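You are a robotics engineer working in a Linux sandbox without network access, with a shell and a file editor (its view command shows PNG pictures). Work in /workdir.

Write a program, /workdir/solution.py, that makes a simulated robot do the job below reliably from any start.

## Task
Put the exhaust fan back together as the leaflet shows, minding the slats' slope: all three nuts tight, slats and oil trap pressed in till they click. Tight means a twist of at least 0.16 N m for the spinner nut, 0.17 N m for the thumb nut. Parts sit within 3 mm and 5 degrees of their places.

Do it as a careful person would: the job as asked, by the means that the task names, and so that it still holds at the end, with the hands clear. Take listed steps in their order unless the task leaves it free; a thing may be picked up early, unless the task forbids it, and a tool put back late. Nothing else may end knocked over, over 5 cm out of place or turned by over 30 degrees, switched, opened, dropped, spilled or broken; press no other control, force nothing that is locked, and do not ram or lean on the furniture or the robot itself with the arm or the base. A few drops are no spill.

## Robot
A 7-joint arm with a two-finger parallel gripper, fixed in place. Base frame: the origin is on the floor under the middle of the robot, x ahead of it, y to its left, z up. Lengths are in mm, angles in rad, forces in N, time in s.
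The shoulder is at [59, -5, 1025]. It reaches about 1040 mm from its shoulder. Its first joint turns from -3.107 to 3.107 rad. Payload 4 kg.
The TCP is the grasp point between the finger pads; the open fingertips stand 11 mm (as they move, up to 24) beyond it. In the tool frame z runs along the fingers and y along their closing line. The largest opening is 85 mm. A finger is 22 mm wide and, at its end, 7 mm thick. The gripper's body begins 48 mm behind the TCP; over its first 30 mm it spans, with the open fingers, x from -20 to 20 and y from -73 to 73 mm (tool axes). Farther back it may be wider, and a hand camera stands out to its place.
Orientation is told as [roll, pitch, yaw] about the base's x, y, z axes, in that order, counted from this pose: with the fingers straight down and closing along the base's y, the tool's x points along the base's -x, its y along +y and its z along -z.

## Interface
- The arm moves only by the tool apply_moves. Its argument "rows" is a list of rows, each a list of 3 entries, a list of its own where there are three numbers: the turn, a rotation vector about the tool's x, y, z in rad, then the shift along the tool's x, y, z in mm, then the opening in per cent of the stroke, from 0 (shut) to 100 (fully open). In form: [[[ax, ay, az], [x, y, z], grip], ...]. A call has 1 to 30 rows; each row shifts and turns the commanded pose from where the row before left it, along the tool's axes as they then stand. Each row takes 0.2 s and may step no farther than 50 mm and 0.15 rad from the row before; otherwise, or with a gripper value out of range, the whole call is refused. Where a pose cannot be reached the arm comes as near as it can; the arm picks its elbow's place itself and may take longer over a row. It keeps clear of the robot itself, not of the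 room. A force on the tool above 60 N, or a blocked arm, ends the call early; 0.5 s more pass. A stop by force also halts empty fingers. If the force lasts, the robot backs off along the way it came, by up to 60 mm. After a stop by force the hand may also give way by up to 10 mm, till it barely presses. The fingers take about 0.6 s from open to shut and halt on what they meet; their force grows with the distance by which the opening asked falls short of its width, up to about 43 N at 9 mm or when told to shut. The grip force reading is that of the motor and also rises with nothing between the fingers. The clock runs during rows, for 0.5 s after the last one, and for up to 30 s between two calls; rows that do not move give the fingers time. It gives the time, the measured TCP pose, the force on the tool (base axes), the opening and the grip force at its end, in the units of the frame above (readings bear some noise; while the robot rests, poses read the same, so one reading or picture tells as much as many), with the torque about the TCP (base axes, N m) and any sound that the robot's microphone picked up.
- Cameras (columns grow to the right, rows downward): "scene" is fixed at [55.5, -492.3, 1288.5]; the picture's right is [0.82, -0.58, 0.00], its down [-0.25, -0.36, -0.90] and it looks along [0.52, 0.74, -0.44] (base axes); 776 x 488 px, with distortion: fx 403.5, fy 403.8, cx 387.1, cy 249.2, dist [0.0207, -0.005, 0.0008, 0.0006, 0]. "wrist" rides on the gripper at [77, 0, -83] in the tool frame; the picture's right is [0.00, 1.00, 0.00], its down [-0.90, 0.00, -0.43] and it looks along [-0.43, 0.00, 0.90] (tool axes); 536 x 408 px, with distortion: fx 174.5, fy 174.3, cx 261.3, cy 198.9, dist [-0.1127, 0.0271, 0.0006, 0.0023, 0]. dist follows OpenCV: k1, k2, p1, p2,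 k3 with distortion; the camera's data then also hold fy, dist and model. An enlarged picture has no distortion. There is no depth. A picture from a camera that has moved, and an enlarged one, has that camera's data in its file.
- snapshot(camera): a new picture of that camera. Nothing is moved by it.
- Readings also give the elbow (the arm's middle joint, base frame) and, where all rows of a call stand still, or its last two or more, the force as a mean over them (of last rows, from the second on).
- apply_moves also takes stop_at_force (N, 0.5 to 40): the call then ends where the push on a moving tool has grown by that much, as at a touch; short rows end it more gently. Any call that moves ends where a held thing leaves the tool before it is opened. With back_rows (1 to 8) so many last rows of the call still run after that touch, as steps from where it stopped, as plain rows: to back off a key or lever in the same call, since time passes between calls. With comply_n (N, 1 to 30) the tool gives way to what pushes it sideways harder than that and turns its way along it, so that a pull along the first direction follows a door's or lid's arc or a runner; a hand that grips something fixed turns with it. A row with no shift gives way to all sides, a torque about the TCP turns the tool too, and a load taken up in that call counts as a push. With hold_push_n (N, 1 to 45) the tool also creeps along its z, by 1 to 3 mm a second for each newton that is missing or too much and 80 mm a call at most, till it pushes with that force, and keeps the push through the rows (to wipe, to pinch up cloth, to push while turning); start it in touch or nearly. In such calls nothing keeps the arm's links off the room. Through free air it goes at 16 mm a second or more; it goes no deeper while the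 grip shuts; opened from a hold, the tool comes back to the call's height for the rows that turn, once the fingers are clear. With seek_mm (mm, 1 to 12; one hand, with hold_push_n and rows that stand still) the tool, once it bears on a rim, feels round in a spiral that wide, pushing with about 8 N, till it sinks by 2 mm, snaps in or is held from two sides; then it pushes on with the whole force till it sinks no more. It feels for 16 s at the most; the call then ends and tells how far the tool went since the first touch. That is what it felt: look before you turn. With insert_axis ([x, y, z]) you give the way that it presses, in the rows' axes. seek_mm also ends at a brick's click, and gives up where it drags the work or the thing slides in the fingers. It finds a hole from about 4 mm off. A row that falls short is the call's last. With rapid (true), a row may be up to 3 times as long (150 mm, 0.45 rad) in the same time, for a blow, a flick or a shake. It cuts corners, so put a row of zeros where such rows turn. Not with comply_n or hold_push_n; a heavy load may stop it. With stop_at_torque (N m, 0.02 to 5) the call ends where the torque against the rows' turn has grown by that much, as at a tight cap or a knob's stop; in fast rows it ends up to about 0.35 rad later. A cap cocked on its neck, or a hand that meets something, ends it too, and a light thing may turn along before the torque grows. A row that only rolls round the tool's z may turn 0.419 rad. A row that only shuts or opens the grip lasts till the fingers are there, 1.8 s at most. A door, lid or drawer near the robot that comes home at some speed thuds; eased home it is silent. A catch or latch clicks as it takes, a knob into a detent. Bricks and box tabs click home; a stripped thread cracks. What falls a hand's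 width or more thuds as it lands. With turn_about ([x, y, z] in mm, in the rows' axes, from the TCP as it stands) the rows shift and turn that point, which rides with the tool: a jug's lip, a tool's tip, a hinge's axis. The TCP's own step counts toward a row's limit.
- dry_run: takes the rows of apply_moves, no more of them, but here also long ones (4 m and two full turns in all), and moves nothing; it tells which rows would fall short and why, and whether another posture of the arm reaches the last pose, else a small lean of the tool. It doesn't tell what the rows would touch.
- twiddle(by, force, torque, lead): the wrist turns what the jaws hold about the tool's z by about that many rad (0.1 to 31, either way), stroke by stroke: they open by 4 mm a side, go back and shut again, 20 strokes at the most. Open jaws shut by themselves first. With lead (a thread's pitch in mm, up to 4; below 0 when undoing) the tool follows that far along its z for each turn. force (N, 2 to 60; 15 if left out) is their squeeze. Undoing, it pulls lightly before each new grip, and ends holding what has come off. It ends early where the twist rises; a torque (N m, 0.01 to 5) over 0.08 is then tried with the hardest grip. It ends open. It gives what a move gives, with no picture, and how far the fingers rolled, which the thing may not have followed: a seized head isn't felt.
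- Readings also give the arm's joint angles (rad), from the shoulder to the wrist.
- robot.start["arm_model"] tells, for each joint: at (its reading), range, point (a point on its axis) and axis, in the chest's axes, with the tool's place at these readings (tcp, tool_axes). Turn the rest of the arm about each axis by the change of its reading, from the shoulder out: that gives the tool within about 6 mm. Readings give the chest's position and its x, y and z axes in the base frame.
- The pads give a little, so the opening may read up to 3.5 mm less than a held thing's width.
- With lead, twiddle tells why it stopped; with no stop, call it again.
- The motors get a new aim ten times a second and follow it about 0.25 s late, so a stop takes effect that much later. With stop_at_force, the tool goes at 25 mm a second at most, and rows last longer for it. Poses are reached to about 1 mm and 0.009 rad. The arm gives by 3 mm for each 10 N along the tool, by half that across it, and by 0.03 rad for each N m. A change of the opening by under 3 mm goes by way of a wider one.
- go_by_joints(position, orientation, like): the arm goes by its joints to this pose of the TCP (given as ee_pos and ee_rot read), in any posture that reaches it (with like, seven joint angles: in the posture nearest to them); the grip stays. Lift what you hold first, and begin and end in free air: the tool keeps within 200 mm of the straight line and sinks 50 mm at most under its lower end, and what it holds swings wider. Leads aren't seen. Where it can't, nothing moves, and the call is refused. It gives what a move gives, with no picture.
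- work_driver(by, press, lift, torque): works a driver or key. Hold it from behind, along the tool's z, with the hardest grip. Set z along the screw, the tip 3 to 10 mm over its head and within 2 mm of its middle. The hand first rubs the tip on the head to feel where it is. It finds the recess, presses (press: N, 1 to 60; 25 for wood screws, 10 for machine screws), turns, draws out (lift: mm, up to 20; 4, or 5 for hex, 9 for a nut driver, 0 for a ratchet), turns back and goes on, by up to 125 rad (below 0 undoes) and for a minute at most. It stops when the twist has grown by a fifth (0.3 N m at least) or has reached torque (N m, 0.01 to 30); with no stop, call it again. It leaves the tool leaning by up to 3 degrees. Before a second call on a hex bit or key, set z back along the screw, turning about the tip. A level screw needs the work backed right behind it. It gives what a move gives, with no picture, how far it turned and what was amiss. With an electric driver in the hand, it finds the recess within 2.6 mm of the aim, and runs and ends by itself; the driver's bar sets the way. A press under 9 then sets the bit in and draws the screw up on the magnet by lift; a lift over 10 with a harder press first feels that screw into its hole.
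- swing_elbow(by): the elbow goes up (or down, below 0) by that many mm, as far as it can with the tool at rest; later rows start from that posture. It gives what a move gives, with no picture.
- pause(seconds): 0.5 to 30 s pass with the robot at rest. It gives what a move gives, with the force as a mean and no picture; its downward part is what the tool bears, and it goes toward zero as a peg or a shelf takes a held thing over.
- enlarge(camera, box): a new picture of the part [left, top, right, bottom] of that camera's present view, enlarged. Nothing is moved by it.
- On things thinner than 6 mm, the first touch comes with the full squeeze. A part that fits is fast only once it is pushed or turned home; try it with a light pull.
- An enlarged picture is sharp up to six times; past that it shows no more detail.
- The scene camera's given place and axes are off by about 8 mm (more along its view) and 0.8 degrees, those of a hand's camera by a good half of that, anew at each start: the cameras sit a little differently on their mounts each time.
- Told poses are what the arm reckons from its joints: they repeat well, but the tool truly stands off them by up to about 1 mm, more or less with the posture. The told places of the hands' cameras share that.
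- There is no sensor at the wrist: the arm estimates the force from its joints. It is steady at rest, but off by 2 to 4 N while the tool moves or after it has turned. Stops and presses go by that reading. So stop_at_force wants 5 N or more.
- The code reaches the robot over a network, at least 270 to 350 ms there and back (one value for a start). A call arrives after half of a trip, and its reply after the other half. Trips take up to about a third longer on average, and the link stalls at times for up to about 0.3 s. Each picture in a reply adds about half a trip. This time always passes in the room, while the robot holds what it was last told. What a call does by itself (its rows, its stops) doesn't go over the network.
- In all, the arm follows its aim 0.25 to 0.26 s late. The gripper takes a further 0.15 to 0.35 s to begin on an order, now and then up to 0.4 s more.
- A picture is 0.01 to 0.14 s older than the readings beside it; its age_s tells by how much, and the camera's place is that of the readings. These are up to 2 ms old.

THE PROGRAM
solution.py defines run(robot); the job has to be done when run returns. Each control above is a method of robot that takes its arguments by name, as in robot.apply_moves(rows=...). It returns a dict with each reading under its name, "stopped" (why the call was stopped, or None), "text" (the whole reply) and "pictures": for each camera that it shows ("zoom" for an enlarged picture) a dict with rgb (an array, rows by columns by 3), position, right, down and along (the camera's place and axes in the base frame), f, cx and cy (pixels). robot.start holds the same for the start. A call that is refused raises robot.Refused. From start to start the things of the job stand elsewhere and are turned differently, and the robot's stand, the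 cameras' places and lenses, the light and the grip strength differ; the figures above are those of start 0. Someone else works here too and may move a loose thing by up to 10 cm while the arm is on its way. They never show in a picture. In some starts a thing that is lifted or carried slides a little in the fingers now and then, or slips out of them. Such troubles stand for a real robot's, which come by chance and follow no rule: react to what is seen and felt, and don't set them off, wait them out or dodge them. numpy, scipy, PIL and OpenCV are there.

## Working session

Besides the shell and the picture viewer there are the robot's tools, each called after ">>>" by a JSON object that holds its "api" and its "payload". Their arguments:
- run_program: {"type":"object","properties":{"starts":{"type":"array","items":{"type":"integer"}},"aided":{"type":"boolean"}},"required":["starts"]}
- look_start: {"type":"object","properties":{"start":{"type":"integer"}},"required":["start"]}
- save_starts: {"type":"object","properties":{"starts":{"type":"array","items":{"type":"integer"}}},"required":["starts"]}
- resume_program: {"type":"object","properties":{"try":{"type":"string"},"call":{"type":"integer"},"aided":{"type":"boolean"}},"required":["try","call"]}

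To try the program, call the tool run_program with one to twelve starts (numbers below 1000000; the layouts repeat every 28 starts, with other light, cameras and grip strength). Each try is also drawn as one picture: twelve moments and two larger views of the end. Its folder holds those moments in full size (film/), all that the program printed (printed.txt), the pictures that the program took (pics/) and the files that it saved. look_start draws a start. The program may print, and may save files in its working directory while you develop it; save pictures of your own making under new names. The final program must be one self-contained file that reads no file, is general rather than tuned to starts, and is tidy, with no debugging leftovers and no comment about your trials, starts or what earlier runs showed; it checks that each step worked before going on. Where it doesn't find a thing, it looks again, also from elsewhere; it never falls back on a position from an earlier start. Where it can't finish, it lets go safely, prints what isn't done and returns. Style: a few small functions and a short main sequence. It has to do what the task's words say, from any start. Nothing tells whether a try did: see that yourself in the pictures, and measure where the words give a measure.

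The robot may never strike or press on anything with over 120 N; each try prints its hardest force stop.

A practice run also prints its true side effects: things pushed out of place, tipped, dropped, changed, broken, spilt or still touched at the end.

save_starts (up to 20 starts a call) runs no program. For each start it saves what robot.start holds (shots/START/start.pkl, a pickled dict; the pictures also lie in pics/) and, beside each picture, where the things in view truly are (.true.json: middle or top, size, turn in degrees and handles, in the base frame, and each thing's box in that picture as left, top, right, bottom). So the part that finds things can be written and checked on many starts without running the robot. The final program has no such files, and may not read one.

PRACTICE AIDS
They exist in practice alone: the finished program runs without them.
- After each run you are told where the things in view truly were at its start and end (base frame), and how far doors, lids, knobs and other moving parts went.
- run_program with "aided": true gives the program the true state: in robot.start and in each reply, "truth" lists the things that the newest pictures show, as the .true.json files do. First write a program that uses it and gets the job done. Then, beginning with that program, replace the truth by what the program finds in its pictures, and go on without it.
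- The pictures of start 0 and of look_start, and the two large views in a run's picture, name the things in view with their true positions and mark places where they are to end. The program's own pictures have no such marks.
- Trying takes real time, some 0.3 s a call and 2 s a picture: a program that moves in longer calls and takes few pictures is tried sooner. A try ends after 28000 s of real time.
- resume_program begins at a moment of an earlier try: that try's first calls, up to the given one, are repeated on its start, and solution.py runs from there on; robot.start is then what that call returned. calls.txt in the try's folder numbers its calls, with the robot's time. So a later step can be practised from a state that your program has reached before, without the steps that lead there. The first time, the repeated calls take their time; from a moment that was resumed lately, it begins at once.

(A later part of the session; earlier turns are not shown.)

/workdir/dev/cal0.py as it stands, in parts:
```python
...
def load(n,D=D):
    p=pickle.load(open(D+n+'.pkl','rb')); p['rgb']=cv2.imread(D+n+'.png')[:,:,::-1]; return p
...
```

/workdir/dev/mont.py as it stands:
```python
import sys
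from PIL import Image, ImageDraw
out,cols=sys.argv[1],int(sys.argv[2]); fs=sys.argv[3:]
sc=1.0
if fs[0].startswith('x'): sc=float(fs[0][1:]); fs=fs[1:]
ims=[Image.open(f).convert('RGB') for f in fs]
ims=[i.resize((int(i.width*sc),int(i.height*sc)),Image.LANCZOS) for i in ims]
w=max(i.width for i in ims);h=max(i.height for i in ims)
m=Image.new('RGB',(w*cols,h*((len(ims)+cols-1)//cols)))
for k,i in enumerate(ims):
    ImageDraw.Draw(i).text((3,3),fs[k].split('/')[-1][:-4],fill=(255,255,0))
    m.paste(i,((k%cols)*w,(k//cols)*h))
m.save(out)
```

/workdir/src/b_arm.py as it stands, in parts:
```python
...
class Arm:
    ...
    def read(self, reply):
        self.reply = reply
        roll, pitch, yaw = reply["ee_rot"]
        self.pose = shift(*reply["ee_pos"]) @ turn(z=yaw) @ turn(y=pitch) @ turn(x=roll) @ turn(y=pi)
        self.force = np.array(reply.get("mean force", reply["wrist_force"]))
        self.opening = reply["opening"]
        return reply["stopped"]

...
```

>>> {"api": "run_program", "payload": {"starts": [0,3,5,6,10,12,19,22,23,24,25,27], "aided": true}}

```text
start 0: the program ran to its end; ended at 157 s after 96 calls; force stops 0; side effects: none; picture: runs/015_start0/film.png
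truly, at the start (base frame, mm): fan housing middle [666.0, 169.0, 795.0], turned -98.0 degrees; shaft spacer middle [500.0, 616.0, 745.0], turned -166.0 degrees; fan rotor middle [748.0, -61.0, 757.0], turned -90.0 degrees; fibre washer middle [480.0, 522.0, 750.0], turned 142.0 degrees; louvre frame middle [682.0, 440.0, 752.0], turned -91.0 degrees; spinner nut middle [732.0, -268.0, 750.0], turned -45.0 degrees; thumb nut middle [468.0, 274.0, 747.0], turned -82.0 degrees; thumb nut middle [492.0, 90.0, 747.0], turned -78.0 degrees; louvre slat middle [550.0, -224.0, 761.0], turned -176.0 degrees; louvre slat middle [536.0, -100.0, 762.0], turned -90.0 degrees; louvre slat middle [573.0, -100.0, 762.0], turned -90.0 degrees; louvre slat middle [610.0, -100.0, 762.0], turned -90.0 degrees; louvre slat middle [647.0, -100.0, 762.0], turned -90.0 degrees; oil trap middle [800.0, -262.0, 762.0], turned -169.0 degrees
truly, at the end (base frame, mm): fan housing middle [666.0, 169.0, 795.0], turned -98.0 degrees; shaft spacer middle [500.0, 616.0, 745.0], turned -166.0 degrees; fan rotor middle [748.0, -61.0, 757.0], turned -90.0 degrees; fibre washer middle [480.0, 522.0, 750.0], turned 142.0 degrees; louvre frame middle [682.0, 440.0, 752.0], turned -91.0 degrees; spinner nut middle [732.0, -268.0, 750.0], turned -45.0 degrees; thumb nut middle [468.0, 274.0, 747.0], turned -82.0 degrees; thumb nut middle [492.0, 90.0, 747.0], turned -78.0 degrees; louvre slat middle [550.0, -224.0, 761.0], turned -176.0 degrees; louvre slat middle [536.0, -100.0, 762.0], turned -90.0 degrees; louvre slat middle [573.0, -100.0, 762.0], turned -90.0 degrees; louvre slat middle [610.0, -100.0, 762.0], turned -90.0 degrees; louvre slat middle [647.0, -100.0, 762.0], turned -90.0 degrees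; oil trap middle [800.0, -262.0, 762.0], turned -169.0 degrees; rotor tray middle [651.0, -100.0, 745.0], turned -90.0 degrees
H [ 0.63  0.31  0.17  0.    0.   -0.01] 0.99 [1.68 2.73 3.97] [2.39 4.78 1.6 ]
no fibre washer 1
no thumb nut 1
no thumb nut 1
no louvre slat 1
no louvre slat 1
no louvre slat 1
no louvre slat 1
no louvre slat 1
t 155.9 real 9551 9801

start 3: the program crashed; ended at 69 s after 38 calls; force stops 0; side effects: none; picture: runs/015_start3/film.png
truly, at the start (base frame, mm): fan housing middle [619.0, 52.0, 795.0], turned -89.0 degrees; shaft spacer middle [566.0, 527.0, 745.0], turned 151.0 degrees; fan rotor middle [702.0, -170.0, 757.0], turned -90.0 degrees; fibre washer middle [508.0, 333.0, 751.0], turned -129.0 degrees; louvre frame middle [648.0, 322.0, 752.0], turned -89.0 degrees; spinner nut middle [796.0, -389.0, 750.0], turned -145.0 degrees; thumb nut middle [397.0, 394.0, 747.0], turned 26.0 degrees; thumb nut middle [783.0, 88.0, 747.0], turned -160.0 degrees; louvre slat middle [452.0, 40.0, 758.0], turned 94.0 degrees; louvre slat middle [490.0, -210.0, 762.0], turned -90.0 degrees; louvre slat middle [527.0, -210.0, 762.0], turned -90.0 degrees; louvre slat middle [564.0, -210.0, 762.0], turned -90.0 degrees; louvre slat middle [641.0, -355.0, 760.0], turned 95.0 degrees; oil trap middle [737.0, -295.0, 766.0], turned 157.0 degrees; frame tray middle [603.0, 320.0, 746.0], turned -89.0 degrees
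truly, at the end (base frame, mm): fan housing middle [619.0, 52.0, 795.0], turned -89.0 degrees; shaft spacer middle [566.0, 527.0, 745.0], turned 151.0 degrees; fan rotor middle [702.0, -170.0, 757.0], turned -90.0 degrees; fibre washer middle [508.0, 333.0, 751.0], turned -129.0 degrees; louvre frame middle [648.0, 322.0, 752.0], turned -89.0 degrees; spinner nut middle [796.0, -389.0, 750.0], turned -145.0 degrees; thumb nut middle [397.0, 394.0, 747.0], turned 26.0 degrees; thumb nut middle [783.0, 88.0, 747.0], turned -160.0 degrees; louvre slat middle [452.0, 40.0, 758.0], turned 94.0 degrees; louvre slat middle [490.0, -210.0, 762.0], turned -90.0 degrees; louvre slat middle [527.0, -210.0, 762.0], turned -90.0 degrees; louvre slat middle [564.0, -210.0, 762.0], turned -90.0 degrees; louvre slat middle [641.0, -355.0, 760.0], turned 95.0 degrees; oil trap middle [737.0, -295.0, 766.0], turned 157.0 degrees; frame tray middle [603.0, 320.0, 746.0], turned -89.0 degrees
H [0.68 0.88 0.32 0.   0.   0.  ] 0.99 [-0.6  -0.85 -5.2 ] [4.54 1.2  3.3 ]
no thumb nut 1
Traceback (most recent call last):
  File "solution.py", line 457, in run
    if any(w in t['name'] for w in ('tray','leaflet','housing','cloth')) or max(t['size'])>215: continue
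                                                                                ~^^^^^^^^
KeyError: 'size'

start 5: the program ran to its end; ended at 158 s after 100 calls; force stops 0; side effects: none; picture: runs/015_start5/film.png
truly, at the start (base frame, mm): fan housing middle [696.0, 156.0, 795.0], turned 96.0 degrees; shaft spacer middle [477.0, 596.0, 745.0], turned 23.0 degrees; fan rotor middle [752.0, -70.0, 757.0], turned -90.0 degrees; fibre washer middle [514.0, 542.0, 750.0], turned -132.0 degrees; louvre frame middle [695.0, 435.0, 752.0], turned -87.0 degrees; spinner nut middle [809.0, -185.0, 754.0], turned 99.0 degrees; thumb nut middle [502.0, 154.0, 747.0], turned -18.0 degrees; thumb nut middle [612.0, 634.0, 747.0], turned 98.0 degrees; louvre slat middle [460.0, -21.0, 756.0], turned 100.0 degrees; louvre slat middle [540.0, -110.0, 762.0], turned -90.0 degrees; louvre slat middle [577.0, -110.0, 762.0], turned -90.0 degrees; louvre slat middle [614.0, -110.0, 762.0], turned -90.0 degrees; louvre slat middle [651.0, -110.0, 762.0], turned -90.0 degrees; oil trap middle [797.0, -292.0, 762.0], turned 42.0 degrees
truly, at the end (base frame, mm): fan housing middle [696.0, 156.0, 795.0], turned 96.0 degrees; fan rotor middle [752.0, -70.0, 757.0], turned -90.0 degrees; louvre frame middle [695.0, 435.0, 752.0], turned -87.0 degrees; spinner nut middle [809.0, -185.0, 754.0], turned 99.0 degrees; thumb nut middle [502.0, 154.0, 747.0], turned -18.0 degrees; louvre slat middle [460.0, -21.0, 756.0], turned 100.0 degrees; louvre slat middle [540.0, -110.0, 762.0], turned -90.0 degrees; louvre slat middle [577.0, -110.0, 762.0], turned -90.0 degrees; louvre slat middle [614.0, -110.0, 762.0], turned -90.0 degrees; louvre slat middle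 [651.0, -110.0, 762.0], turned -90.0 degrees; oil trap middle [797.0, -292.0, 762.0], turned 42.0 degrees; rotor tray middle [655.0, -110.0, 745.0], turned -90.0 degrees; fan leaflet middle [993.0, -138.0, 873.0], turned -88.0 degrees
H [-1.77 -0.5   1.23 -0.    0.    0.  ] 0.99 [-2.58 -3.77  1.93] [ 8.09 -2.03 11.66]
no thumb nut 1
no louvre slat 1
no louvre slat 1
no louvre slat 1
no louvre slat 1
no louvre slat 1
t 157.7 real 9504 9776

start 6: the program ran to its end; ended at 151 s after 92 calls; force stops 0; side effects: none; picture: runs/015_start6/film.png
truly, at the start (base frame, mm): fan housing middle [633.0, 150.0, 795.0], turned -88.0 degrees; shaft spacer middle [474.0, 441.0, 749.0], turned 69.0 degrees; fan rotor middle [702.0, -70.0, 757.0], turned -90.0 degrees; fibre washer middle [502.0, 308.0, 751.0], turned 120.0 degrees; louvre frame middle [640.0, 440.0, 752.0], turned -90.0 degrees; spinner nut middle [761.0, -204.0, 754.0], turned 17.0 degrees; thumb nut middle [411.0, 501.0, 747.0], turned -42.0 degrees; thumb nut middle [452.0, 175.0, 747.0], turned -43.0 degrees; louvre slat middle [712.0, -284.0, 758.0], turned 3.0 degrees; louvre slat middle [402.0, -108.0, 758.0], turned 97.0 degrees; louvre slat middle [504.0, -91.0, 762.0], turned 78.0 degrees; louvre slat middle [564.0, -110.0, 762.0], turned -90.0 degrees; louvre slat middle [601.0, -110.0, 762.0], turned -90.0 degrees; oil trap middle [673.0, -197.0, 766.0], turned 0.0 degrees; rotor tray middle [605.0, -110.0, 745.0], turned -90.0 degrees
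truly, at the end (base frame, mm): fan housing middle [633.0, 150.0, 795.0], turned -88.0 degrees; shaft spacer middle [474.0, 441.0, 749.0], turned 69.0 degrees; fan rotor middle [702.0, -70.0, 757.0], turned -90.0 degrees; fibre washer middle [502.0, 308.0, 751.0], turned 120.0 degrees; louvre frame middle [640.0, 440.0, 752.0], turned -90.0 degrees; spinner nut middle [761.0, -204.0, 754.0], turned 17.0 degrees; thumb nut middle [411.0, 501.0, 747.0], turned -42.0 degrees; thumb nut middle [452.0, 175.0, 747.0], turned -43.0 degrees; louvre slat middle [712.0, -284.0, 758.0], turned 3.0 degrees; louvre slat middle [402.0, -108.0, 758.0], turned 97.0 degrees; louvre slat middle [504.0, -91.0, 762.0], turned 78.0 degrees; louvre slat middle [564.0, -110.0, 762.0], turned -90.0 degrees; louvre slat middle [601.0, -110.0, 762.0], turned -90.0 degrees; oil trap middle [673.0, -197.0, 766.0], turned 0.0 degrees; rotor tray middle [605.0, -110.0, 745.0], turned -90.0 degrees; fan leaflet middle [937.0, -95.0, 873.0], turned -89.0 degrees
H [ 0.1  -0.96 -0.58 -0.   -0.    0.01] 1.0 [-0.15 -3.53  2.9 ] [-0.36  3.52  0.8 ]
no thumb nut 1
no shaft spacer 1
no fibre washer 1
no thumb nut 1
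no fan rotor 1
no louvre slat 1
no louvre slat 1
no louvre slat 1
no louvre slat 1
no oil trap 1
t 150.7 real 9498 9755

start 10: the program ran to its end; ended at 149 s after 88 calls; force stops 0; side effects: none; picture: runs/015_start10/film.png
truly, at the start (base frame, mm): fan housing middle [572.0, 223.0, 795.0], turned -98.0 degrees; shaft spacer middle [442.0, 480.0, 749.0], turned -148.0 degrees; fan rotor middle [652.0, -20.0, 757.0], turned -90.0 degrees; fibre washer middle [347.0, 407.0, 742.0], turned -123.0 degrees; louvre frame middle [590.0, 490.0, 752.0], turned -90.0 degrees; spinner nut middle [710.0, -232.0, 750.0], turned -117.0 degrees; thumb nut middle [363.0, 517.0, 747.0], turned 105.0 degrees; thumb nut middle [406.0, 294.0, 747.0], turned -115.0 degrees; louvre slat middle [403.0, -60.0, 762.0], turned -90.0 degrees; louvre slat middle [354.0, 67.0, 758.0], turned 81.0 degrees; louvre slat middle [477.0, -60.0, 762.0], turned -90.0 degrees; louvre slat middle [514.0, -60.0, 762.0], turned -90.0 degrees; louvre slat middle [551.0, -60.0, 762.0], turned -90.0 degrees; oil trap middle [587.0, -238.0, 753.0], turned -153.0 degrees; rotor tray middle [555.0, -60.0, 745.0], turned -90.0 degrees; fan leaflet middle [909.0, -63.0, 873.0], turned -107.0 degrees
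truly, at the end (base frame, mm): fan housing middle [572.0, 223.0, 795.0], turned -98.0 degrees; shaft spacer middle [442.0, 480.0, 749.0], turned -148.0 degrees; fan rotor middle [652.0, -20.0, 757.0], turned -90.0 degrees; fibre washer middle [347.0, 407.0, 742.0], turned -123.0 degrees; louvre frame middle [590.0, 490.0, 752.0], turned -90.0 degrees; spinner nut middle [710.0, -232.0, 750.0], turned -117.0 degrees; thumb nut middle [363.0, 517.0, 747.0], turned 105.0 degrees; thumb nut middle [406.0, 294.0, 747.0], turned -115.0 degrees; louvre slat middle [403.0, -60.0, 762.0], turned -90.0 degrees; louvre slat middle [354.0, 67.0, 758.0], turned 81.0 degrees; louvre slat middle [477.0, -60.0, 762.0], turned -90.0 degrees; louvre slat middle [514.0, -60.0, 762.0], turned -90.0 degrees; louvre slat middle [551.0, -60.0, 762.0], turned -90.0 degrees; oil trap middle [587.0, -238.0, 753.0], turned -153.0 degrees; rotor tray middle [555.0, -60.0, 745.0], turned -90.0 degrees
H [ 0.63 -0.4   0.52 -0.   -0.    0.01] 0.99 [-1.19  0.24 -2.38] [-2.33 -2.21 -1.65]
no thumb nut 1
no fibre washer 1
no shaft spacer 1
no thumb nut 1
no louvre slat 1
no fan rotor 1
no louvre slat 1
no louvre slat 1
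no louvre slat 1
no louvre slat 1
no spinner nut 1
no oil trap 1
t 148.2 real 9558 9791

start 12: the program ran to its end; ended at 157 s after 94 calls; force stops 0; side effects: none; picture: runs/015_start12/film.png
truly, at the start (base frame, mm): fan housing middle [657.0, 109.0, 795.0], turned -90.0 degrees; shaft spacer middle [499.0, 145.0, 745.0], turned -73.0 degrees; fan rotor middle [756.0, -126.0, 757.0], turned -90.0 degrees; fibre washer middle [599.0, 257.0, 751.0], turned -113.0 degrees; louvre frame middle [690.0, 390.0, 752.0], turned -90.0 degrees; spinner nut middle [731.0, -238.0, 754.0], turned 50.0 degrees; thumb nut middle [463.0, 525.0, 747.0], turned 153.0 degrees; thumb nut middle [446.0, 416.0, 747.0], turned -1.0 degrees; louvre slat middle [507.0, -164.0, 762.0], turned -90.0 degrees; louvre slat middle [544.0, -164.0, 762.0], turned -90.0 degrees; louvre slat middle [581.0, -164.0, 762.0], turned -90.0 degrees; louvre slat middle [618.0, -165.0, 762.0], turned -90.0 degrees; louvre slat middle [655.0, -165.0, 762.0], turned -90.0 degrees; oil trap middle [809.0, -331.0, 762.0], turned 172.0 degrees; frame tray middle [645.0, 390.0, 746.0], turned -90.0 degrees
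truly, at the end (base frame, mm): fan housing middle [657.0, 109.0, 795.0], turned -90.0 degrees; shaft spacer middle [499.0, 145.0, 745.0], turned -73.0 degrees; fan rotor middle [756.0, -126.0, 757.0], turned -90.0 degrees; fibre washer middle [599.0, 257.0, 751.0], turned -113.0 degrees; louvre frame middle [690.0, 390.0, 752.0], turned -90.0 degrees; spinner nut middle [731.0, -238.0, 754.0], turned 50.0 degrees; thumb nut middle [446.0, 416.0, 747.0], turned -1.0 degrees; louvre slat middle [507.0, -164.0, 762.0], turned -90.0 degrees; louvre slat middle [544.0, -164.0, 762.0], turned -90.0 degrees; louvre slat middle [581.0, -164.0, 762.0], turned -90.0 degrees; louvre slat middle [618.0, -165.0, 762.0], turned -90.0 degrees; louvre slat middle [655.0, -165.0, 762.0], turned -90.0 degrees; oil trap middle [809.0, -331.0, 762.0], turned 172.0 degrees; rotor tray middle [659.0, -165.0, 745.0], turned -90.0 degrees; fan leaflet middle [977.0, -191.0, 873.0], turned -91.0 degrees
H [-0.4   0.18  0.14  0.   -0.   -0.01] 1.0 [3.92 2.33 0.03] [-0.83 -1.48  3.61]
no thumb nut 1
no thumb nut 1
no fibre washer 1
no shaft spacer 1
no louvre slat 1
no louvre slat 1
no louvre slat 1
no louvre slat 1
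no louvre slat 1
t 156.2 real 9454 9729

start 19: the program ran to its end; ended at 161 s after 100 calls; force stops 0; side effects: none; picture: runs/015_start19/film.png
truly, at the start (base frame, mm): fan housing middle [710.0, 183.0, 795.0], turned -91.0 degrees; shaft spacer middle [513.0, 414.0, 745.0], turned -77.0 degrees; fan rotor middle [811.0, -82.0, 757.0], turned -92.0 degrees; fibre washer middle [496.0, 567.0, 742.0], turned 84.0 degrees; louvre frame middle [744.0, 442.0, 752.0], turned -92.0 degrees; spinner nut middle [889.0, -304.0, 750.0], turned 106.0 degrees; thumb nut middle [526.0, 162.0, 747.0], turned -116.0 degrees; thumb nut middle [761.0, 675.0, 747.0], turned 53.0 degrees; louvre slat middle [561.0, -111.0, 762.0], turned -92.0 degrees; louvre slat middle [598.0, -113.0, 762.0], turned -92.0 degrees; louvre slat middle [635.0, -114.0, 762.0], turned -92.0 degrees; louvre slat middle [672.0, -116.0, 762.0], turned -92.0 degrees; louvre slat middle [709.0, -117.0, 762.0], turned -92.0 degrees; oil trap middle [748.0, -219.0, 766.0], turned 104.0 degrees; rotor tray middle [713.0, -117.0, 745.0], turned -92.0 degrees
truly, at the end (base frame, mm): fan housing middle [710.0, 183.0, 795.0], turned -91.0 degrees; shaft spacer middle [513.0, 414.0, 745.0], turned -77.0 degrees; fan rotor middle [811.0, -82.0, 757.0], turned -92.0 degrees; fibre washer middle [496.0, 567.0, 742.0], turned 84.0 degrees; louvre frame middle [744.0, 442.0, 752.0], turned -92.0 degrees; spinner nut middle [889.0, -304.0, 750.0], turned 106.0 degrees; thumb nut middle [526.0, 162.0, 747.0], turned -116.0 degrees; thumb nut middle [761.0, 675.0, 747.0], turned 53.0 degrees; louvre slat middle [561.0, -111.0, 762.0], turned -92.0 degrees; louvre slat middle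 [598.0, -113.0, 762.0], turned -92.0 degrees; louvre slat middle [635.0, -114.0, 762.0], turned -92.0 degrees; louvre slat middle [672.0, -116.0, 762.0], turned -92.0 degrees; louvre slat middle [709.0, -117.0, 762.0], turned -92.0 degrees; oil trap middle [748.0, -219.0, 766.0], turned 104.0 degrees; rotor tray middle [713.0, -117.0, 745.0], turned -92.0 degrees; fan leaflet middle [1039.0, -123.0, 873.0], turned -85.0 degrees
4 ['out of reach, approached as far as the arm can: row 15 (row 15: joint 1 at its end (1 is at the shoulder); short by 4.0 mm and 0.017 rad)']
H [-0.97  1.23 -0.36 -0.    0.    0.01] 1.0 [-2.23  1.19  3.28] [-6.93  5.04  2.25]
4 ['out of reach, approached as far as the arm can: row 5 (row 5: joint 1 at its end (1 is at the shoulder); short by 20.0 mm and 0.035 rad)']
5 ['out of reach, approached as far as the arm can: row 1 (row 1: joint 1 at its end (1 is at the shoulder); short by 18.0 mm and 0.017 rad)']
no shaft spacer 1
no thumb nut 1
2 ['out of reach, approached as far as the arm can: row 5 (row 5: joint 1 at its end (1 is at the shoulder); short by 21.0 mm and 0.052 rad)']
no louvre slat 1
no louvre slat 1
no louvre slat 1
no louvre slat 1
2 ['out of reach, approached as far as the arm can: row 4 (row 4: joint 1 at its end (1 is at the shoulder); short by 22.0 mm and 0.07 rad)']
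0 ['out of reach, approached as far as the arm can: row 5 (row 5: joint 1 at its end (1 is at the shoulder); short by 13.0 mm and 0.0 rad)']
2 ['out of reach, approached as far as the arm can: row 1 (row 1: joint 1 at its end (1 is at the shoulder); short by 20.0 mm and 0.035 rad)']
t 160.2 real 9559 9812

start 22: the program ran to its end; ended at 153 s after 94 calls; force stops 0; side effects: none; picture: runs/015_start22/film.png
truly, at the start (base frame, mm): fan housing middle [594.0, 118.0, 795.0], turned -87.0 degrees; shaft spacer middle [495.0, 350.0, 749.0], turned 162.0 degrees; fan rotor middle [702.0, -120.0, 757.0], turned -90.0 degrees; fibre washer middle [400.0, 325.0, 742.0], turned 177.0 degrees; louvre frame middle [640.0, 390.0, 752.0], turned -90.0 degrees; spinner nut middle [775.0, 72.0, 750.0], turned -28.0 degrees; thumb nut middle [554.0, 561.0, 747.0], turned 40.0 degrees; thumb nut middle [402.0, 379.0, 747.0], turned 161.0 degrees; louvre slat middle [411.0, -54.0, 758.0], turned 89.0 degrees; louvre slat middle [541.0, -307.0, 755.0], turned 164.0 degrees; louvre slat middle [527.0, -160.0, 762.0], turned -90.0 degrees; louvre slat middle [564.0, -160.0, 762.0], turned -90.0 degrees; louvre slat middle [601.0, -160.0, 762.0], turned -90.0 degrees; oil trap middle [713.0, -352.0, 762.0], turned -178.0 degrees; rotor tray middle [605.0, -160.0, 745.0], turned -90.0 degrees
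truly, at the end (base frame, mm): fan housing middle [594.0, 118.0, 795.0], turned -87.0 degrees; shaft spacer middle [495.0, 350.0, 749.0], turned 162.0 degrees; fan rotor middle [702.0, -120.0, 757.0], turned -90.0 degrees; fibre washer middle [400.0, 325.0, 742.0], turned 177.0 degrees; louvre frame middle [640.0, 390.0, 752.0], turned -90.0 degrees; spinner nut middle [775.0, 72.0, 750.0], turned -28.0 degrees; thumb nut middle [554.0, 561.0, 747.0], turned 40.0 degrees; thumb nut middle [402.0, 379.0, 747.0], turned 161.0 degrees; louvre slat middle [411.0, -54.0, 758.0], turned 89.0 degrees; louvre slat middle [541.0, -307.0, 755.0], turned 164.0 degrees; louvre slat middle [527.0, -160.0, 762.0], turned -90.0 degrees; louvre slat middle [564.0, -160.0, 762.0], turned -90.0 degrees; louvre slat middle [601.0, -160.0, 762.0], turned -90.0 degrees; oil trap middle [713.0, -352.0, 762.0], turned -178.0 degrees; rotor tray middle [605.0, -160.0, 745.0], turned -90.0 degrees
H [-1.    0.66 -0.06 -0.   -0.   -0.  ] 1.0 [4.35 2.55 3.34] [-7.79 -4.82  2.58]
no thumb nut 1
no fibre washer 1
no shaft spacer 1
no louvre slat 1
no fan rotor 1
no louvre slat 1
no louvre slat 1
no louvre slat 1
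no louvre slat 1
t 152.6 real 9453 9725

start 23: the program ran to its end; ended at 156 s after 94 calls; force stops 0; side effects: none; picture: runs/015_start23/film.png
truly, at the start (base frame, mm): fan housing middle [558.0, 152.0, 795.0], turned -94.0 degrees; shaft spacer middle [451.0, 666.0, 745.0], turned 90.0 degrees; fan rotor middle [652.0, -70.0, 757.0], turned -90.0 degrees; fibre washer middle [448.0, 301.0, 748.0], turned -137.0 degrees; louvre frame middle [590.0, 440.0, 752.0], turned -90.0 degrees; spinner nut middle [558.0, -261.0, 750.0], turned -80.0 degrees; thumb nut middle [414.0, 620.0, 747.0], turned 8.0 degrees; thumb nut middle [391.0, 268.0, 747.0], turned -120.0 degrees; louvre slat middle [374.0, 46.0, 758.0], turned -101.0 degrees; louvre slat middle [440.0, -110.0, 762.0], turned -90.0 degrees; louvre slat middle [477.0, -110.0, 762.0], turned -90.0 degrees; louvre slat middle [514.0, -110.0, 762.0], turned -90.0 degrees; louvre slat middle [379.0, -182.0, 760.0], turned -98.0 degrees; oil trap middle [695.0, -281.0, 762.0], turned -1.0 degrees
truly, at the end (base frame, mm): fan housing middle [558.0, 152.0, 795.0], turned -94.0 degrees; shaft spacer middle [451.0, 666.0, 745.0], turned 90.0 degrees; fan rotor middle [652.0, -70.0, 757.0], turned -90.0 degrees; fibre washer middle [448.0, 301.0, 748.0], turned -137.0 degrees; louvre frame middle [590.0, 440.0, 752.0], turned -90.0 degrees; spinner nut middle [558.0, -261.0, 750.0], turned -80.0 degrees; thumb nut middle [414.0, 620.0, 747.0], turned 8.0 degrees; thumb nut middle [391.0, 268.0, 747.0], turned -120.0 degrees; louvre slat middle [374.0, 46.0, 758.0], turned -101.0 degrees; louvre slat middle [440.0, -110.0, 762.0], turned -90.0 degrees; louvre slat middle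 [477.0, -110.0, 762.0], turned -90.0 degrees; louvre slat middle [514.0, -110.0, 762.0], turned -90.0 degrees; louvre slat middle [379.0, -182.0, 760.0], turned -98.0 degrees; oil trap middle [695.0, -281.0, 762.0], turned -1.0 degrees; rotor tray middle [555.0, -110.0, 745.0], turned -90.0 degrees
H [ 0.61  0.52  0.22  0.    0.   -0.  ] 1.0 [-3.18  0.23  3.55] [-4.9   3.31  2.27]
no thumb nut 1
no fibre washer 1
no louvre slat 1
no fan rotor 1
no louvre slat 1
no louvre slat 1
no louvre slat 1
no spinner nut 1
no louvre slat 1
t 155.2 real 9455 9733

start 24: the program crashed; ended at 80 s after 46 calls; force stops 0; side effects: none; picture: runs/015_start24/film.png
truly, at the start (base frame, mm): fan housing middle [570.0, 132.0, 795.0], turned -90.0 degrees; shaft spacer middle [423.0, 584.0, 745.0], turned 167.0 degrees; fan rotor middle [652.0, -118.0, 757.0], turned -91.0 degrees; fibre washer middle [504.0, 555.0, 742.0], turned -79.0 degrees; louvre frame middle [590.0, 390.0, 752.0], turned -90.0 degrees; spinner nut middle [695.0, -245.0, 754.0], turned 89.0 degrees; thumb nut middle [373.0, 220.0, 747.0], turned 148.0 degrees; thumb nut middle [363.0, 544.0, 747.0], turned 68.0 degrees; louvre slat middle [383.0, -100.0, 759.0], turned -105.0 degrees; louvre slat middle [440.0, -156.0, 762.0], turned -91.0 degrees; louvre slat middle [482.0, -213.0, 757.0], turned 91.0 degrees; louvre slat middle [635.0, -352.0, 758.0], turned -18.0 degrees; louvre slat middle [551.0, -157.0, 762.0], turned -91.0 degrees; oil trap middle [623.0, -244.0, 766.0], turned -1.0 degrees; frame tray middle [545.0, 390.0, 746.0], turned -90.0 degrees
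truly, at the end (base frame, mm): fan housing middle [570.0, 132.0, 795.0], turned -90.0 degrees; shaft spacer middle [423.0, 584.0, 745.0], turned 167.0 degrees; fan rotor middle [652.0, -118.0, 757.0], turned -91.0 degrees; fibre washer middle [504.0, 555.0, 742.0], turned -79.0 degrees; louvre frame middle [590.0, 390.0, 752.0], turned -90.0 degrees; spinner nut middle [695.0, -245.0, 754.0], turned 89.0 degrees; thumb nut middle [373.0, 220.0, 747.0], turned 148.0 degrees; thumb nut middle [363.0, 544.0, 747.0], turned 68.0 degrees; louvre slat middle [383.0, -100.0, 759.0], turned -105.0 degrees; louvre slat middle [440.0, -156.0, 762.0], turned -91.0 degrees; louvre slat middle [482.0, -213.0, 757.0], turned 91.0 degrees; louvre slat middle [635.0, -352.0, 758.0], turned -18.0 degrees; louvre slat middle [551.0, -157.0, 762.0], turned -91.0 degrees; oil trap middle [623.0, -244.0, 766.0], turned -1.0 degrees; frame tray middle [545.0, 390.0, 746.0], turned -90.0 degrees; blue long-sleeved top middle [700.0, 785.0, 759.0], its own corners (two of the hem, then the upper outer ends) [[651.0, 776.0, 743.0], [666.0, 832.0, 742.0], [678.0, 910.0, 742.0], [743.0, 900.0, 741.0]], the middle of its top edge [712.0, 911.0, 742.0], 25% lying open
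H [-0.72 -1.31  0.2  -0.    0.   -0.01] 1.0 [-3.41 -3.28 -9.14] [-2.66  0.27 -0.43]
no thumb nut 1
no shaft spacer 1
no fibre washer 1
Traceback (most recent call last):
  File "solution.py", line 457, in run
    if any(w in t['name'] for w in ('tray','leaflet','housing','cloth')) or max(t['size'])>215: continue
                                                                                ~^^^^^^^^
KeyError: 'size'

start 25: the program ran to its end; ended at 158 s after 92 calls; force stops 0; side effects: none; picture: runs/015_start25/film.png
truly, at the start (base frame, mm): fan housing middle [697.0, 96.0, 795.0], turned -90.0 degrees; shaft spacer middle [496.0, 94.0, 745.0], turned 162.0 degrees; fan rotor middle [764.0, -127.0, 757.0], turned -90.0 degrees; louvre frame middle [696.0, 419.0, 752.0], turned -83.0 degrees; spinner nut middle [624.0, -341.0, 750.0], turned -93.0 degrees; thumb nut middle [658.0, 246.0, 747.0], turned -13.0 degrees; thumb nut middle [544.0, 146.0, 747.0], turned 151.0 degrees; louvre slat middle [515.0, -167.0, 762.0], turned -90.0 degrees; louvre slat middle [460.0, -139.0, 758.0], turned -85.0 degrees; louvre slat middle [589.0, -167.0, 762.0], turned -90.0 degrees; louvre slat middle [626.0, -167.0, 762.0], turned -90.0 degrees; louvre slat middle [663.0, -167.0, 762.0], turned -90.0 degrees; oil trap middle [771.0, -358.0, 762.0], turned 123.0 degrees
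truly, at the end (base frame, mm): fan housing middle [697.0, 96.0, 795.0], turned -90.0 degrees; shaft spacer middle [496.0, 94.0, 745.0], turned 162.0 degrees; fan rotor middle [764.0, -127.0, 757.0], turned -90.0 degrees; louvre frame middle [696.0, 419.0, 752.0], turned -83.0 degrees; spinner nut middle [624.0, -341.0, 750.0], turned -93.0 degrees; thumb nut middle [658.0, 246.0, 747.0], turned -13.0 degrees; thumb nut middle [544.0, 146.0, 747.0], turned 151.0 degrees; louvre slat middle [515.0, -167.0, 762.0], turned -90.0 degrees; louvre slat middle [460.0, -139.0, 758.0], turned -85.0 degrees; louvre slat middle [589.0, -167.0, 762.0], turned -90.0 degrees; louvre slat middle [626.0, -167.0, 762.0], turned -90.0 degrees; louvre slat middle [663.0, -167.0, 762.0], turned -90.0 degrees; oil trap middle [771.0, -358.0, 762.0], turned 123.0 degrees; rotor tray middle [667.0, -167.0, 745.0], turned -90.0 degrees
H [ 0.35  1.71  0.82  0.   -0.   -0.  ] 0.68 [ -6.57  -4.4  -10.63] [-13.04   6.9   -4.87]
no fibre washer 1
no thumb nut 1
no thumb nut 1
no shaft spacer 1
no louvre slat 1
no louvre slat 1
no louvre slat 1
no louvre slat 1
no louvre slat 1
no spinner nut 1
t 156.9 real 9557 9800

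start 27: the program crashed; ended at 61 s after 34 calls; force stops 0; side effects: none; picture: runs/015_start27/film.png
truly, at the start (base frame, mm): fan housing middle [585.0, 369.0, 795.0], turned -44.0 degrees; shaft spacer middle [149.0, 506.0, 745.0], turned 112.0 degrees; fan rotor middle [793.0, 269.0, 757.0], turned -45.0 degrees; fibre washer middle [335.0, 280.0, 742.0], turned 168.0 degrees; louvre frame middle [385.0, 594.0, 752.0], turned -38.0 degrees; spinner nut middle [869.0, 70.0, 750.0], turned 160.0 degrees; thumb nut middle [242.0, 675.0, 747.0], turned 135.0 degrees; thumb nut middle [268.0, 362.0, 747.0], turned -69.0 degrees; louvre slat middle [646.0, 66.0, 762.0], turned -45.0 degrees; louvre slat middle [672.0, 92.0, 762.0], turned -45.0 degrees; louvre slat middle [636.0, -4.0, 758.0], turned -43.0 degrees; louvre slat middle [724.0, 144.0, 762.0], turned -45.0 degrees; louvre slat middle [750.0, 170.0, 762.0], turned -45.0 degrees; oil trap middle [944.0, 122.0, 762.0], turned -4.0 degrees
truly, at the end (base frame, mm): fan housing middle [585.0, 369.0, 795.0], turned -44.0 degrees; shaft spacer middle [149.0, 506.0, 745.0], turned 112.0 degrees; fan rotor middle [793.0, 269.0, 757.0], turned -45.0 degrees; fibre washer middle [335.0, 280.0, 742.0], turned 168.0 degrees; louvre frame middle [385.0, 594.0, 752.0], turned -38.0 degrees; spinner nut middle [869.0, 70.0, 750.0], turned 160.0 degrees; thumb nut middle [242.0, 675.0, 747.0], turned 135.0 degrees; thumb nut middle [268.0, 362.0, 747.0], turned -69.0 degrees; louvre slat middle [646.0, 66.0, 762.0], turned -45.0 degrees; louvre slat middle [672.0, 92.0, 762.0], turned -45.0 degrees; louvre slat middle [636.0, -4.0, 758.0], turned -43.0 degrees; louvre slat middle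 [724.0, 144.0, 762.0], turned -45.0 degrees; louvre slat middle [750.0, 170.0, 762.0], turned -45.0 degrees; oil trap middle [944.0, 122.0, 762.0], turned -4.0 degrees; frame tray middle [363.0, 556.0, 746.0], turned -44.0 degrees; blue long-sleeved top middle [187.0, 944.0, 759.0], its own corners (two of the hem, then the upper outer ends) [[160.0, 904.0, 743.0], [130.0, 953.0, 742.0], [84.0, 1017.0, 742.0], [137.0, 1055.0, 741.0]], the middle of its top edge [107.0, 1041.0, 742.0], 25% lying open
H [ 1.38 -1.82  0.24 -0.   -0.    0.  ] 1.0 [ 0.74  0.   -7.61] [ 5.41 -0.61  3.7 ]
Traceback (most recent call last):
  File "solution.py", line 457, in run
    if any(w in t['name'] for w in ('tray','leaflet','housing','cloth')) or max(t['size'])>215: continue
                                                                                ~^^^^^^^^
KeyError: 'size'
```

```bash
df -h /workdir | tail -1; du -sh /workdir/runs/015_start0; ls /workdir/runs/015_start0 | tr '\n' ' '
```

```text
/dev/vda        252G  2.6G   79G   4% /
82M	/workdir/runs/015_start0
cal.pkl cal0.pkl cal1.pkl cal2.pkl cal3.pkl cal4.pkl cal5.pkl calls.txt film film.png log.pkl p0_0.pkl p0_1.pkl p0_2.pkl p10_0.pkl p10_2.pkl p11_0.pkl p11_2.pkl p12_0.pkl p12_2.pkl p13_0.pkl p13_2.pkl p14_0.pkl p14_1.pkl p14_2.pkl p15_0.pkl p15_1.pkl p15_2.pkl p16_0.pkl p16_2.pkl p1_0.pkl p1_2.pkl p3_0.pkl p3_1.pkl p3_2.pkl p4_0.pkl p4_2.pkl p6_0.pkl p6_2.pkl p7_0.pkl p7_1.pkl p7_2.pkl pics printed.txt solution.py sv0.pkl sv1.pkl sv2.pkl sv3.pkl sv4.pkl sv5.pkl sv6.pkl sv7.pkl sv8.pkl sv9.pkl things.pkl wide.pkl 
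```

```bash
cd /workdir && cat >> dev/off.py <<'EOF'
def log(run):
    out=[]
    with open(f'/workdir/runs/{run}/log.pkl','rb') as f:
        while True:
            try: out.append(pickle.load(f))
            except Exception: return out
EOF
cat > /tmp/j.py <<'EOF'
exec(open('/workdir/dev/off.py').read())
for s,n in ((19,17),(10,17)):
    L=log(f'015_start{s}')
    print(s, [(j['range']) for j in L[0][2]['arm_model']['joints']] if 'joints' in L[0][2]['arm_model'] else L[0][2]['arm_model'])
    for nm,kw,r in [l for l in L if l[0]!='enlarge'][:n]:
        print(np.round(r['ee_pos']),np.array(r['ee_rot']),np.array(r['joint angles']),np.round(r['elbow']))
for s in (0,3,5,6,10,12,19,22,23,24,25,27):
    L=log(f'015_start{s}'); J=np.array([r['joint angles'] for n,k,r in L if n!='enlarge'])
    print(s,J[0],J.min(0),J.max(0))
print(L[1][2]['text'])
EOF
python /tmp/j.py
```

```text
19 {'at': [-2.42304, -0.69255, -1.35612, 1.50535, -0.68783, 1.7558, -2.16316], 'range': [[-3.05433, 3.05433], [-2.19911, 2.19911], [-3.05433, 3.05433], [0.03491, 2.53073], [-3.05433, 3.05433], [-2.04204, 2.04204], [-3.05433, 3.05433]], 'point': [[60.0, 0.0, -128.4], [56.5, 4.0, 0.0], [153.4, 97.3, 161.9], [259.0, 187.8, 319.9], [378.2, 20.3, 354.6], [436.6, -65.9, 374.3], [436.9, -66.1, 206.9]], 'axis': [[0.0, 0.0, 1.0], [0.6583, -0.7528, 0.0], [-0.4806, -0.4203, -0.7696], [0.7063, 0.3347, -0.6238], [-0.5501, 0.8141, -0.186], [0.8286, 0.5599, -0.0001], [-0.0012, 0.0018, 1.0]], 'slides': [False, False, False, False, False, False, False], 'tcp': [437.1, -66.3, 64.8], 'tool_axes': [[-1.0, -0.0019, -0.0011], [-0.0019, 1.0, -0.0018], [0.0012, -0.0018, -1.0]]}
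[ 437.  -66. 1090.] [-0. -0.  0.] [-2.42 -0.69 -1.36  1.51 -0.69  1.76 -2.16] [ 259.  188. 1345.]
[ 572.    1. 1129.] [0.   0.1  3.14] [-2.72 -0.51 -2.24  1.06 -0.43  1.64  0.34] [ 247.  100. 1389.]
[671. 309. 947.] [-0.17  0.54  1.75] [-2.31 -1.24 -1.91  0.35 -0.57  1.73 -1.73] [ 320.  305. 1154.]
[ 720.  169. 1007.] [-0.06 -0.35  1.86] [-3.   -1.09 -2.38  0.26 -1.06  1.89 -1.36] [ 430.   70. 1214.]
[691.  46. 962.] [ 0.    0.1  -2.88] [-2.79 -0.87 -2.32  0.96 -0.65  1.43  0.58] [ 360.  126. 1292.]
[625. 286. 962.] [ 0.    0.1  -2.88] [-2.37 -0.88 -2.29  0.96 -0.64  1.43  0.17] [ 284.  240. 1289.]
[732.  66. 947.] [ 0.09  0.52 -1.36] [-3.05 -1.25 -1.67  0.54 -1.83  2.    2.05] [ 459.   48. 1151.]
[ 712.  191. 1007.] [ 0.05 -0.35 -1.32] [-2.59 -1.2  -1.25  0.27 -1.41  1.93  1.71] [ 392.  214. 1170.]
[ 414.  511. 1072.] [ 0.    0.1  -2.17] [-1.85 -1.   -1.53  0.7  -1.25  1.93  0.45] [ 147.  346. 1248.]
[ 459.  311. 1073.] [ 0.    0.1  -2.48] [-1.83 -0.88 -1.42  1.25 -1.    1.81  0.75] [ 135.  319. 1289.]
[ 506.  123. 1072.] [-0.    0.1  -2.88] [-2.13 -0.82 -1.38  1.4  -0.92  1.76  0.81] [ 216.  272. 1306.]
[ 563.  -63. 1072.] [0.   0.1  3.02] [-2.62 -0.85 -1.48  1.25 -0.96  1.78  0.72] [ 332.  168. 1298.]
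[ 609. -206. 1072.] [0.  0.1 2.8] [-3.06 -0.95 -1.53  0.91 -1.14  1.88  0.58] [ 404.   40. 1264.]
[ 622. -202. 1071.] [0.   0.12 2.81] [-3.06 -0.94 -1.58  0.88 -1.11  1.84  0.55] [ 401.   39. 1268.]
[ 763.   -2. 1059.] [-0.    0.25  3.14] [-2.92 -1.02 -1.69  0.51 -1.27  1.75  0.31] [ 411.   91. 1238.]
[ 725.  182. 1065.] [ 0.    0.2  -2.88] [-2.68 -1.02 -1.71  0.45 -1.26  1.81  0.28] [ 377.  173. 1240.]
[ 664.  362. 1058.] [ 0.    0.25 -2.6 ] [-2.38 -1.03 -1.7   0.5  -1.26  1.75  0.31] [ 315.  259. 1237.]
10 {'at': [0.09303, 0.50108, 0.70651, 1.39888, -0.32463, 1.35961, -2.52113], 'range': [[-3.05433, 3.05433], [-2.19911, 2.19911], [-3.05433, 3.05433], [0.03491, 2.53073], [-3.05433, 3.05433], [-2.04204, 2.04204], [-3.05433, 3.05433]], 'point': [[60.0, 0.0, -128.4], [60.5, -5.4, 0.0], [161.7, -2.3, 184.5], [265.5, 12.2, 367.0], [434.5, -101.0, 321.3], [518.9, -161.1, 299.1], [519.0, -160.9, 131.6]], 'axis': [[0.0, 0.0, 1.0], [-0.0928, 0.9957, 0.0], [-0.4783, -0.0446, -0.8771], [0.4963, 0.8102, -0.3119], [-0.7957, 0.5682, 0.2099], [0.5811, 0.8138, 0.0], [0.0002, -0.0001, 1.0]], 'slides': [False, False, False, False, False, False, False], 'tcp': [518.9, -160.9, -10.4], 'tool_axes': [[-1.0, -0.0003, 0.0002], [-0.0003, 1.0, 0.0002], [-0.0002, 0.0001, -1.0]]}
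[ 519. -161. 1014.] [0. 0. 0.] [ 0.09  0.5   0.71  1.4  -0.33  1.36 -2.52] [ 266.   12. 1392.]
[ 572.   -1. 1130.] [ 0.    0.1  -3.14] [ 0.01  0.41  0.02  1.08 -0.01  1.55  0.01] [ 226.   -4. 1411.]
[533. 346. 948.] [0.   0.55 1.97] [ 0.99  0.93  0.31  0.86  0.26  1.59 -1.97] [ 250.  280. 1274.]
[ 592.  209. 1007.] [ 0.   -0.35  1.97] [ 0.19  0.7   0.01  1.02 -0.35  1.5  -1.32] [ 329.   47. 1345.]
[572.  79. 962.] [ 0.    0.1  -2.74] [-0.01  0.51 -0.23  1.48  0.11  1.07  0.17] [ 265.   -8. 1392.]
[476. 310. 962.] [-0.    0.1  -2.74] [ 0.5   0.51 -0.24  1.48  0.17  1.07 -0.38] [ 242.   93. 1392.]
[638.  97. 948.] [ 0.    0.55 -1.18] [-0.34  1.04 -0.8   0.84  0.13  1.57  1.77] [ 397. -128. 1242.]
[ 581.  233. 1007.] [ 0.   -0.35 -1.17] [ 0.39  0.75 -0.47  1.01  0.64  1.58  1.16] [ 326.  104. 1334.]
[ 246.  500. 1068.] [ 0.    0.1  -1.92] [ 0.93  0.52 -0.52  1.16  0.27  1.42 -0.18] [ 189.  161. 1392.]
[ 311.  307. 1068.] [-0.    0.1  -2.26] [ 0.52  0.16 -0.43  1.63  0.07  1.26 -0.07] [ 120.   27. 1440.]
[ 378.  131. 1069.] [ 0.    0.1  -2.75] [ 0.21  0.02 -0.18  1.77  0.01  1.25  0.  ] [  69.   -4. 1445.]
[ 456.  -39. 1068.] [-0.01  0.1   3.05] [-0.05  0.14  0.07  1.64 -0.02  1.26  0.03] [ 119.   -8. 1441.]
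[ 547. -220. 1069.] [0.01 0.1  2.72] [-0.3   0.47  0.22  1.19 -0.1   1.4   0.08] [ 240.  -61. 1400.]
[ 750. -131. 1060.] [-0.    0.2   2.95] [-0.16  0.94  0.15  0.33 -0.14  1.67  0.02] [ 396.  -61. 1271.]
[ 696.   50. 1069.] [-0.    0.1  -3.06] [ 0.11  0.78  0.11  0.62 -0.08  1.64  0.04] [ 356.   26. 1323.]
[ 617.  231. 1068.] [ 0.    0.1  -2.74] [ 0.4   0.66  0.03  0.85 -0.02  1.54  0.02] [ 300.   96. 1357.]
[ 542.  417. 1068.] [ 0.    0.1  -2.42] [ 0.7   0.78 -0.04  0.62  0.03  1.64 -0.  ] [ 291.  187. 1323.]
0 [-0.17  0.18  0.52  1.45 -0.09  1.54 -2.46] [-0.61  0.18 -0.82  0.38 -0.3   0.29 -2.46] [1.1  1.18 0.52 1.97 0.68 1.76 1.78]
3 [ 0.41  0.48 -0.27  1.35  0.13  1.32  2.46] [-0.46  0.01 -0.27  0.32 -0.66  0.84 -1.75] [1.46 1.01 0.83 1.79 0.29 1.71 2.46]
5 [-0.4   0.41 -1.13  1.48  0.37  1.49  2.42] [-0.59  0.19 -1.13  0.2  -0.1   0.28 -1.86] [1.02 1.27 0.12 2.08 0.84 1.92 2.42]
6 [-0.48  0.43 -1.13  1.53  0.39  1.43  2.48] [-0.62  0.11 -1.13  0.41 -0.14  0.3  -1.98] [0.95 1.18 0.18 2.19 0.84 1.72 2.48]
10 [ 0.09  0.5   0.71  1.4  -0.33  1.36 -2.52] [-0.34  0.02 -0.8   0.33 -0.56  0.3  -2.52] [1.21 1.04 0.85 2.33 0.64 1.67 1.77]
12 [ 0.6   0.28 -0.17  1.61  0.05  1.25  2.37] [-0.43  0.13 -0.18  0.48 -0.85  0.41 -1.74] [1.44 1.15 0.92 1.95 0.2  1.76 2.37]
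19 [-2.42 -0.69 -1.36  1.51 -0.69  1.76 -2.16] [-3.06 -1.36 -2.38  0.16 -1.83  1.08 -2.16] [-1.49 -0.51 -1.25  1.98 -0.43  2.    2.05]
22 [-0.21  0.23  0.4   1.42 -0.09  1.51 -2.54] [-0.9   0.   -0.95  0.41 -0.27  0.34 -2.54] [0.97 1.06 0.4  2.18 0.73 1.64 1.71]
23 [ 1.1   0.08 -0.01  1.57  0.    1.49  2.03] [-0.2  -0.95 -0.01  0.5  -0.77  0.34 -1.65] [2.7  1.1  2.39 2.29 0.95 1.64 2.17]
24 [ 0.3   0.48 -0.4   1.31  0.18  1.39  2.45] [-0.43 -0.09 -0.4   0.35 -0.54  0.98 -1.87] [1.42 0.94 0.67 1.89 0.42 1.74 2.45]
25 [ 0.96  0.3   0.01  1.52 -0.    1.32  2.18] [-0.59  0.26  0.01  0.26 -0.91  0.42 -1.75] [ 1.36  1.24  1.06  2.07 -0.    1.87  2.18]
27 [ 1.49  0.14 -0.01  1.59  0.    1.41  1.64] [ 0.19  0.14 -0.01  0.28 -0.93  1.28 -1.74] [1.59 1.22 1.05 1.59 0.   1.87 1.94]
t: 5.9
ee_pos: [571.6, -0.4, 1130.3]
ee_rot: [0.002, 0.098, 3.136]
wrist_force: [-0.6, -1.9, -0.2]
mean force: [-0.32, -2.7, -0.3]
torque: [0.35, -0.21, 0.02]
opening: 85.2
finger_force: 0.1
joint angles: [0.45, 0.473, 0.833, 1.093, -0.372, 1.614, 0.267]
elbow: [240.1, 79.0, 1396.9]
joints allow a turn about the tool's z of: [3.665, -2.967]
chest position: [-0.1, 0.1, 1024.8]
chest axes: [[1.0, 0.0, 0.0], [0.0, 1.0, 0.0], [0.0, 0.0, 1.0]]
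```

```bash
cd /workdir; R=runs/009_start24; ls $R/*.png | xargs -n1 basename | tr '\n' ' '; python dev/mont.py view/a.png 4 x0.9 $(ls $R/s[lme]?.png $R/ot?.png $R/sn[12].png $R/ro0.png | head -12); cat dev/dims.py
```

```text
cal0.png cal1.png cal2.png cal4.png cal5.png cal6.png cal7.png cal8.png cal9.png fa0.png fa1.png fb0.png fb1.png fc0.png fd0.png film.png fr0.png fr1.png fr2.png ot0.png ot2.png ot3.png ro0.png se0.png sl0.png sl2.png sm0.png sm2.png sn0.png sn1.png sp0.png sp1.png tn0.png tn1.png tn2.png wa0.png exec(open('/workdir/dev/off.py').read())
D='/workdir/runs/009_start24/'
def line(a,b,gap=3.0):
    a,b=np.array(a,float),np.array(b,float); n=10
    return np.array([[a+(b-a)*(i+1.5)/(n+2),(b-a)/norm(b-a)] for i in range(n)])
IMS=[]
def dims(name,make,x,p,z,names,reaches=(2,1.5,1,1,.5,.5)):
    V=[kept(D+n) for n in names.split()]; x0=np.r_[p,x].astype(float); x=x0.copy()
    P=lambda x:shift(x[0],x[1],z)@turn(z=np.radians(x[2]))
    for r in reaches:
        sh=make(*x[3:]); M=[]
        for v in V:
            e=apply(inv(P(x)),place(v.camera)); E=moved(P(x),sh.edges)
            ok=~np.any([s.hides(sh.edges[:,0],e) for s in sh.solids]+[np.zeros(len(E),bool)],axis=0)&v.shows(E[:,0])
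            n,c=v.nearest_edges(E[ok],r); M.append((ok,n*np.clip((c-2)/6,0,1)[:,None]))
        def res(x):
            Q=apply(P(x),make(*x[3:]).edges[:,0])
            return np.concatenate([((Q[ok]-place(v.camera))*n).sum(1) for v,(ok,n) in zip(V,M)]+[(x-x0)*0.02])
        x=least_squares(res,x,loss='cauchy',f_scale=r/3,max_nfev=12).x
    print(name,x[:3],dict(zip(make.__code__.co_varnames,x[3:].round(2).tolist())),np.median(abs(res(x))).round(3))
    IMS.extend(draw(v,[(make(*x[3:]),P(x))],name) for v in V)
    return x
if __name__=='__main__':
  dims('spacer',lambda r,h,ri:Shape('',[drum(r,0,h)],[circle(ri,h)]),[11,10,4.4],[423,584,0],740.2,'sp0 sp1')
  dims('washer',lambda r,ri:Shape('',[drum(r,0,4)],[circle(ri,4)]),[13,4.4],[504,555,0],740.2,'wa0')
  dims('tn',lambda r,rb,h,ri,hi:Shape('',[],[circle(ri,hi),circle(r,h),circle(rb,0)],[drum(rb,0,h)]),[12,12,13,3.4,14],[373,220,0],740.2,'tn0 tn1 tn2')
  dims('sn',lambda r,rb,h:Shape('',[],[circle(r,h),circle(rb,0)],[drum(rb,0,h),drum(13,0,21)]),[15.5,15.5,16],[695,-245,0],744.2,'sn0 sn1')
  dims('ro',lambda r,ri:Shape('',[],[circle(ri,26),circle(r,26)],[drum(r,0,26)]),[18,4.4],[653,-117,0],744.2,'ro0',(8,5,3,2,1,.5))
  dims('ot',lambda a,b,h,A,B,H:Shape('',[block(a,b,0,h),block(A,B,h,H)]),[25,11,36,28,13.5,44],[623,-244,-1],744.2,'ot0 ot2 ot3')
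  def slat(ex,ew,ey,e0,e1,fx,fy,mx,my,m0,m1,bw,bt,bz,ba):
    S=[block(mx,my,m0,m1),block(80,bw,-bt,bt).at(shift(z=bz)@turn(x=np.radians(ba)))]
    for s in (-1,1): S+=[block(ew,ey,e0,e1,x=s*ex),block(fx,fy,0,e0,x=s*ex)]
    return Shape('',S)
  dims('slat',slat,[85,5,9,8,30,4,8,6,9,14,36,14,1.3,20,45],[635,-352,-18],740.2,'sl0 sl2 sm0 sm2 se0')
  sheet(IMS[3:],cols=4,scale=.8); IMS.clear()
  def frame(A,B,a,b0,b1,sx,sw,sl,y0,pitch,hx,hy,hr,h):
    return Shape('',[],[rectangle(A,B,h),rectangle(a,(b1-b0)/2,h,y=(b0+b1)/2)]+[rectangle(sw,sl,h,s*sx,y0+k*pitch) for s in(-1,1) for k in range(-2,3)]+[circle(hr,h,s*hx,hy) for s in (-1,1)],[block(A,B,0,h)])
  dims('frame',frame,[105,105,77.5,-83,76,85,4.4,8.4,-1,32,91.5,93,3.5,16],[590,390,-90],744.2,'fr0 fr1 fr2 fa0 fa1 fb0 fb1 fc0 fd0')
  sheet(IMS,'/workdir/view/b.png',cols=3,scale=.8)
  dims('housing',lambda r,A,B,h,a,b,y,hp,ao,bo:Shape('',[],[circle(r,h),rectangle(A,B,h),rectangle(a,b,hp,y=y),rectangle(ao,bo,hp,y=y)],[block(1,1,0,1)]),[77.8,104.7,104.7,84,25.3,11.3,-119.4,84,30.6,14.3],[583.86,130.76,-90.36],740.2,'cal0 cal1 cal2 cal4 cal5 cal6 cal7 cal8 cal9',(1,.5,.5))
```

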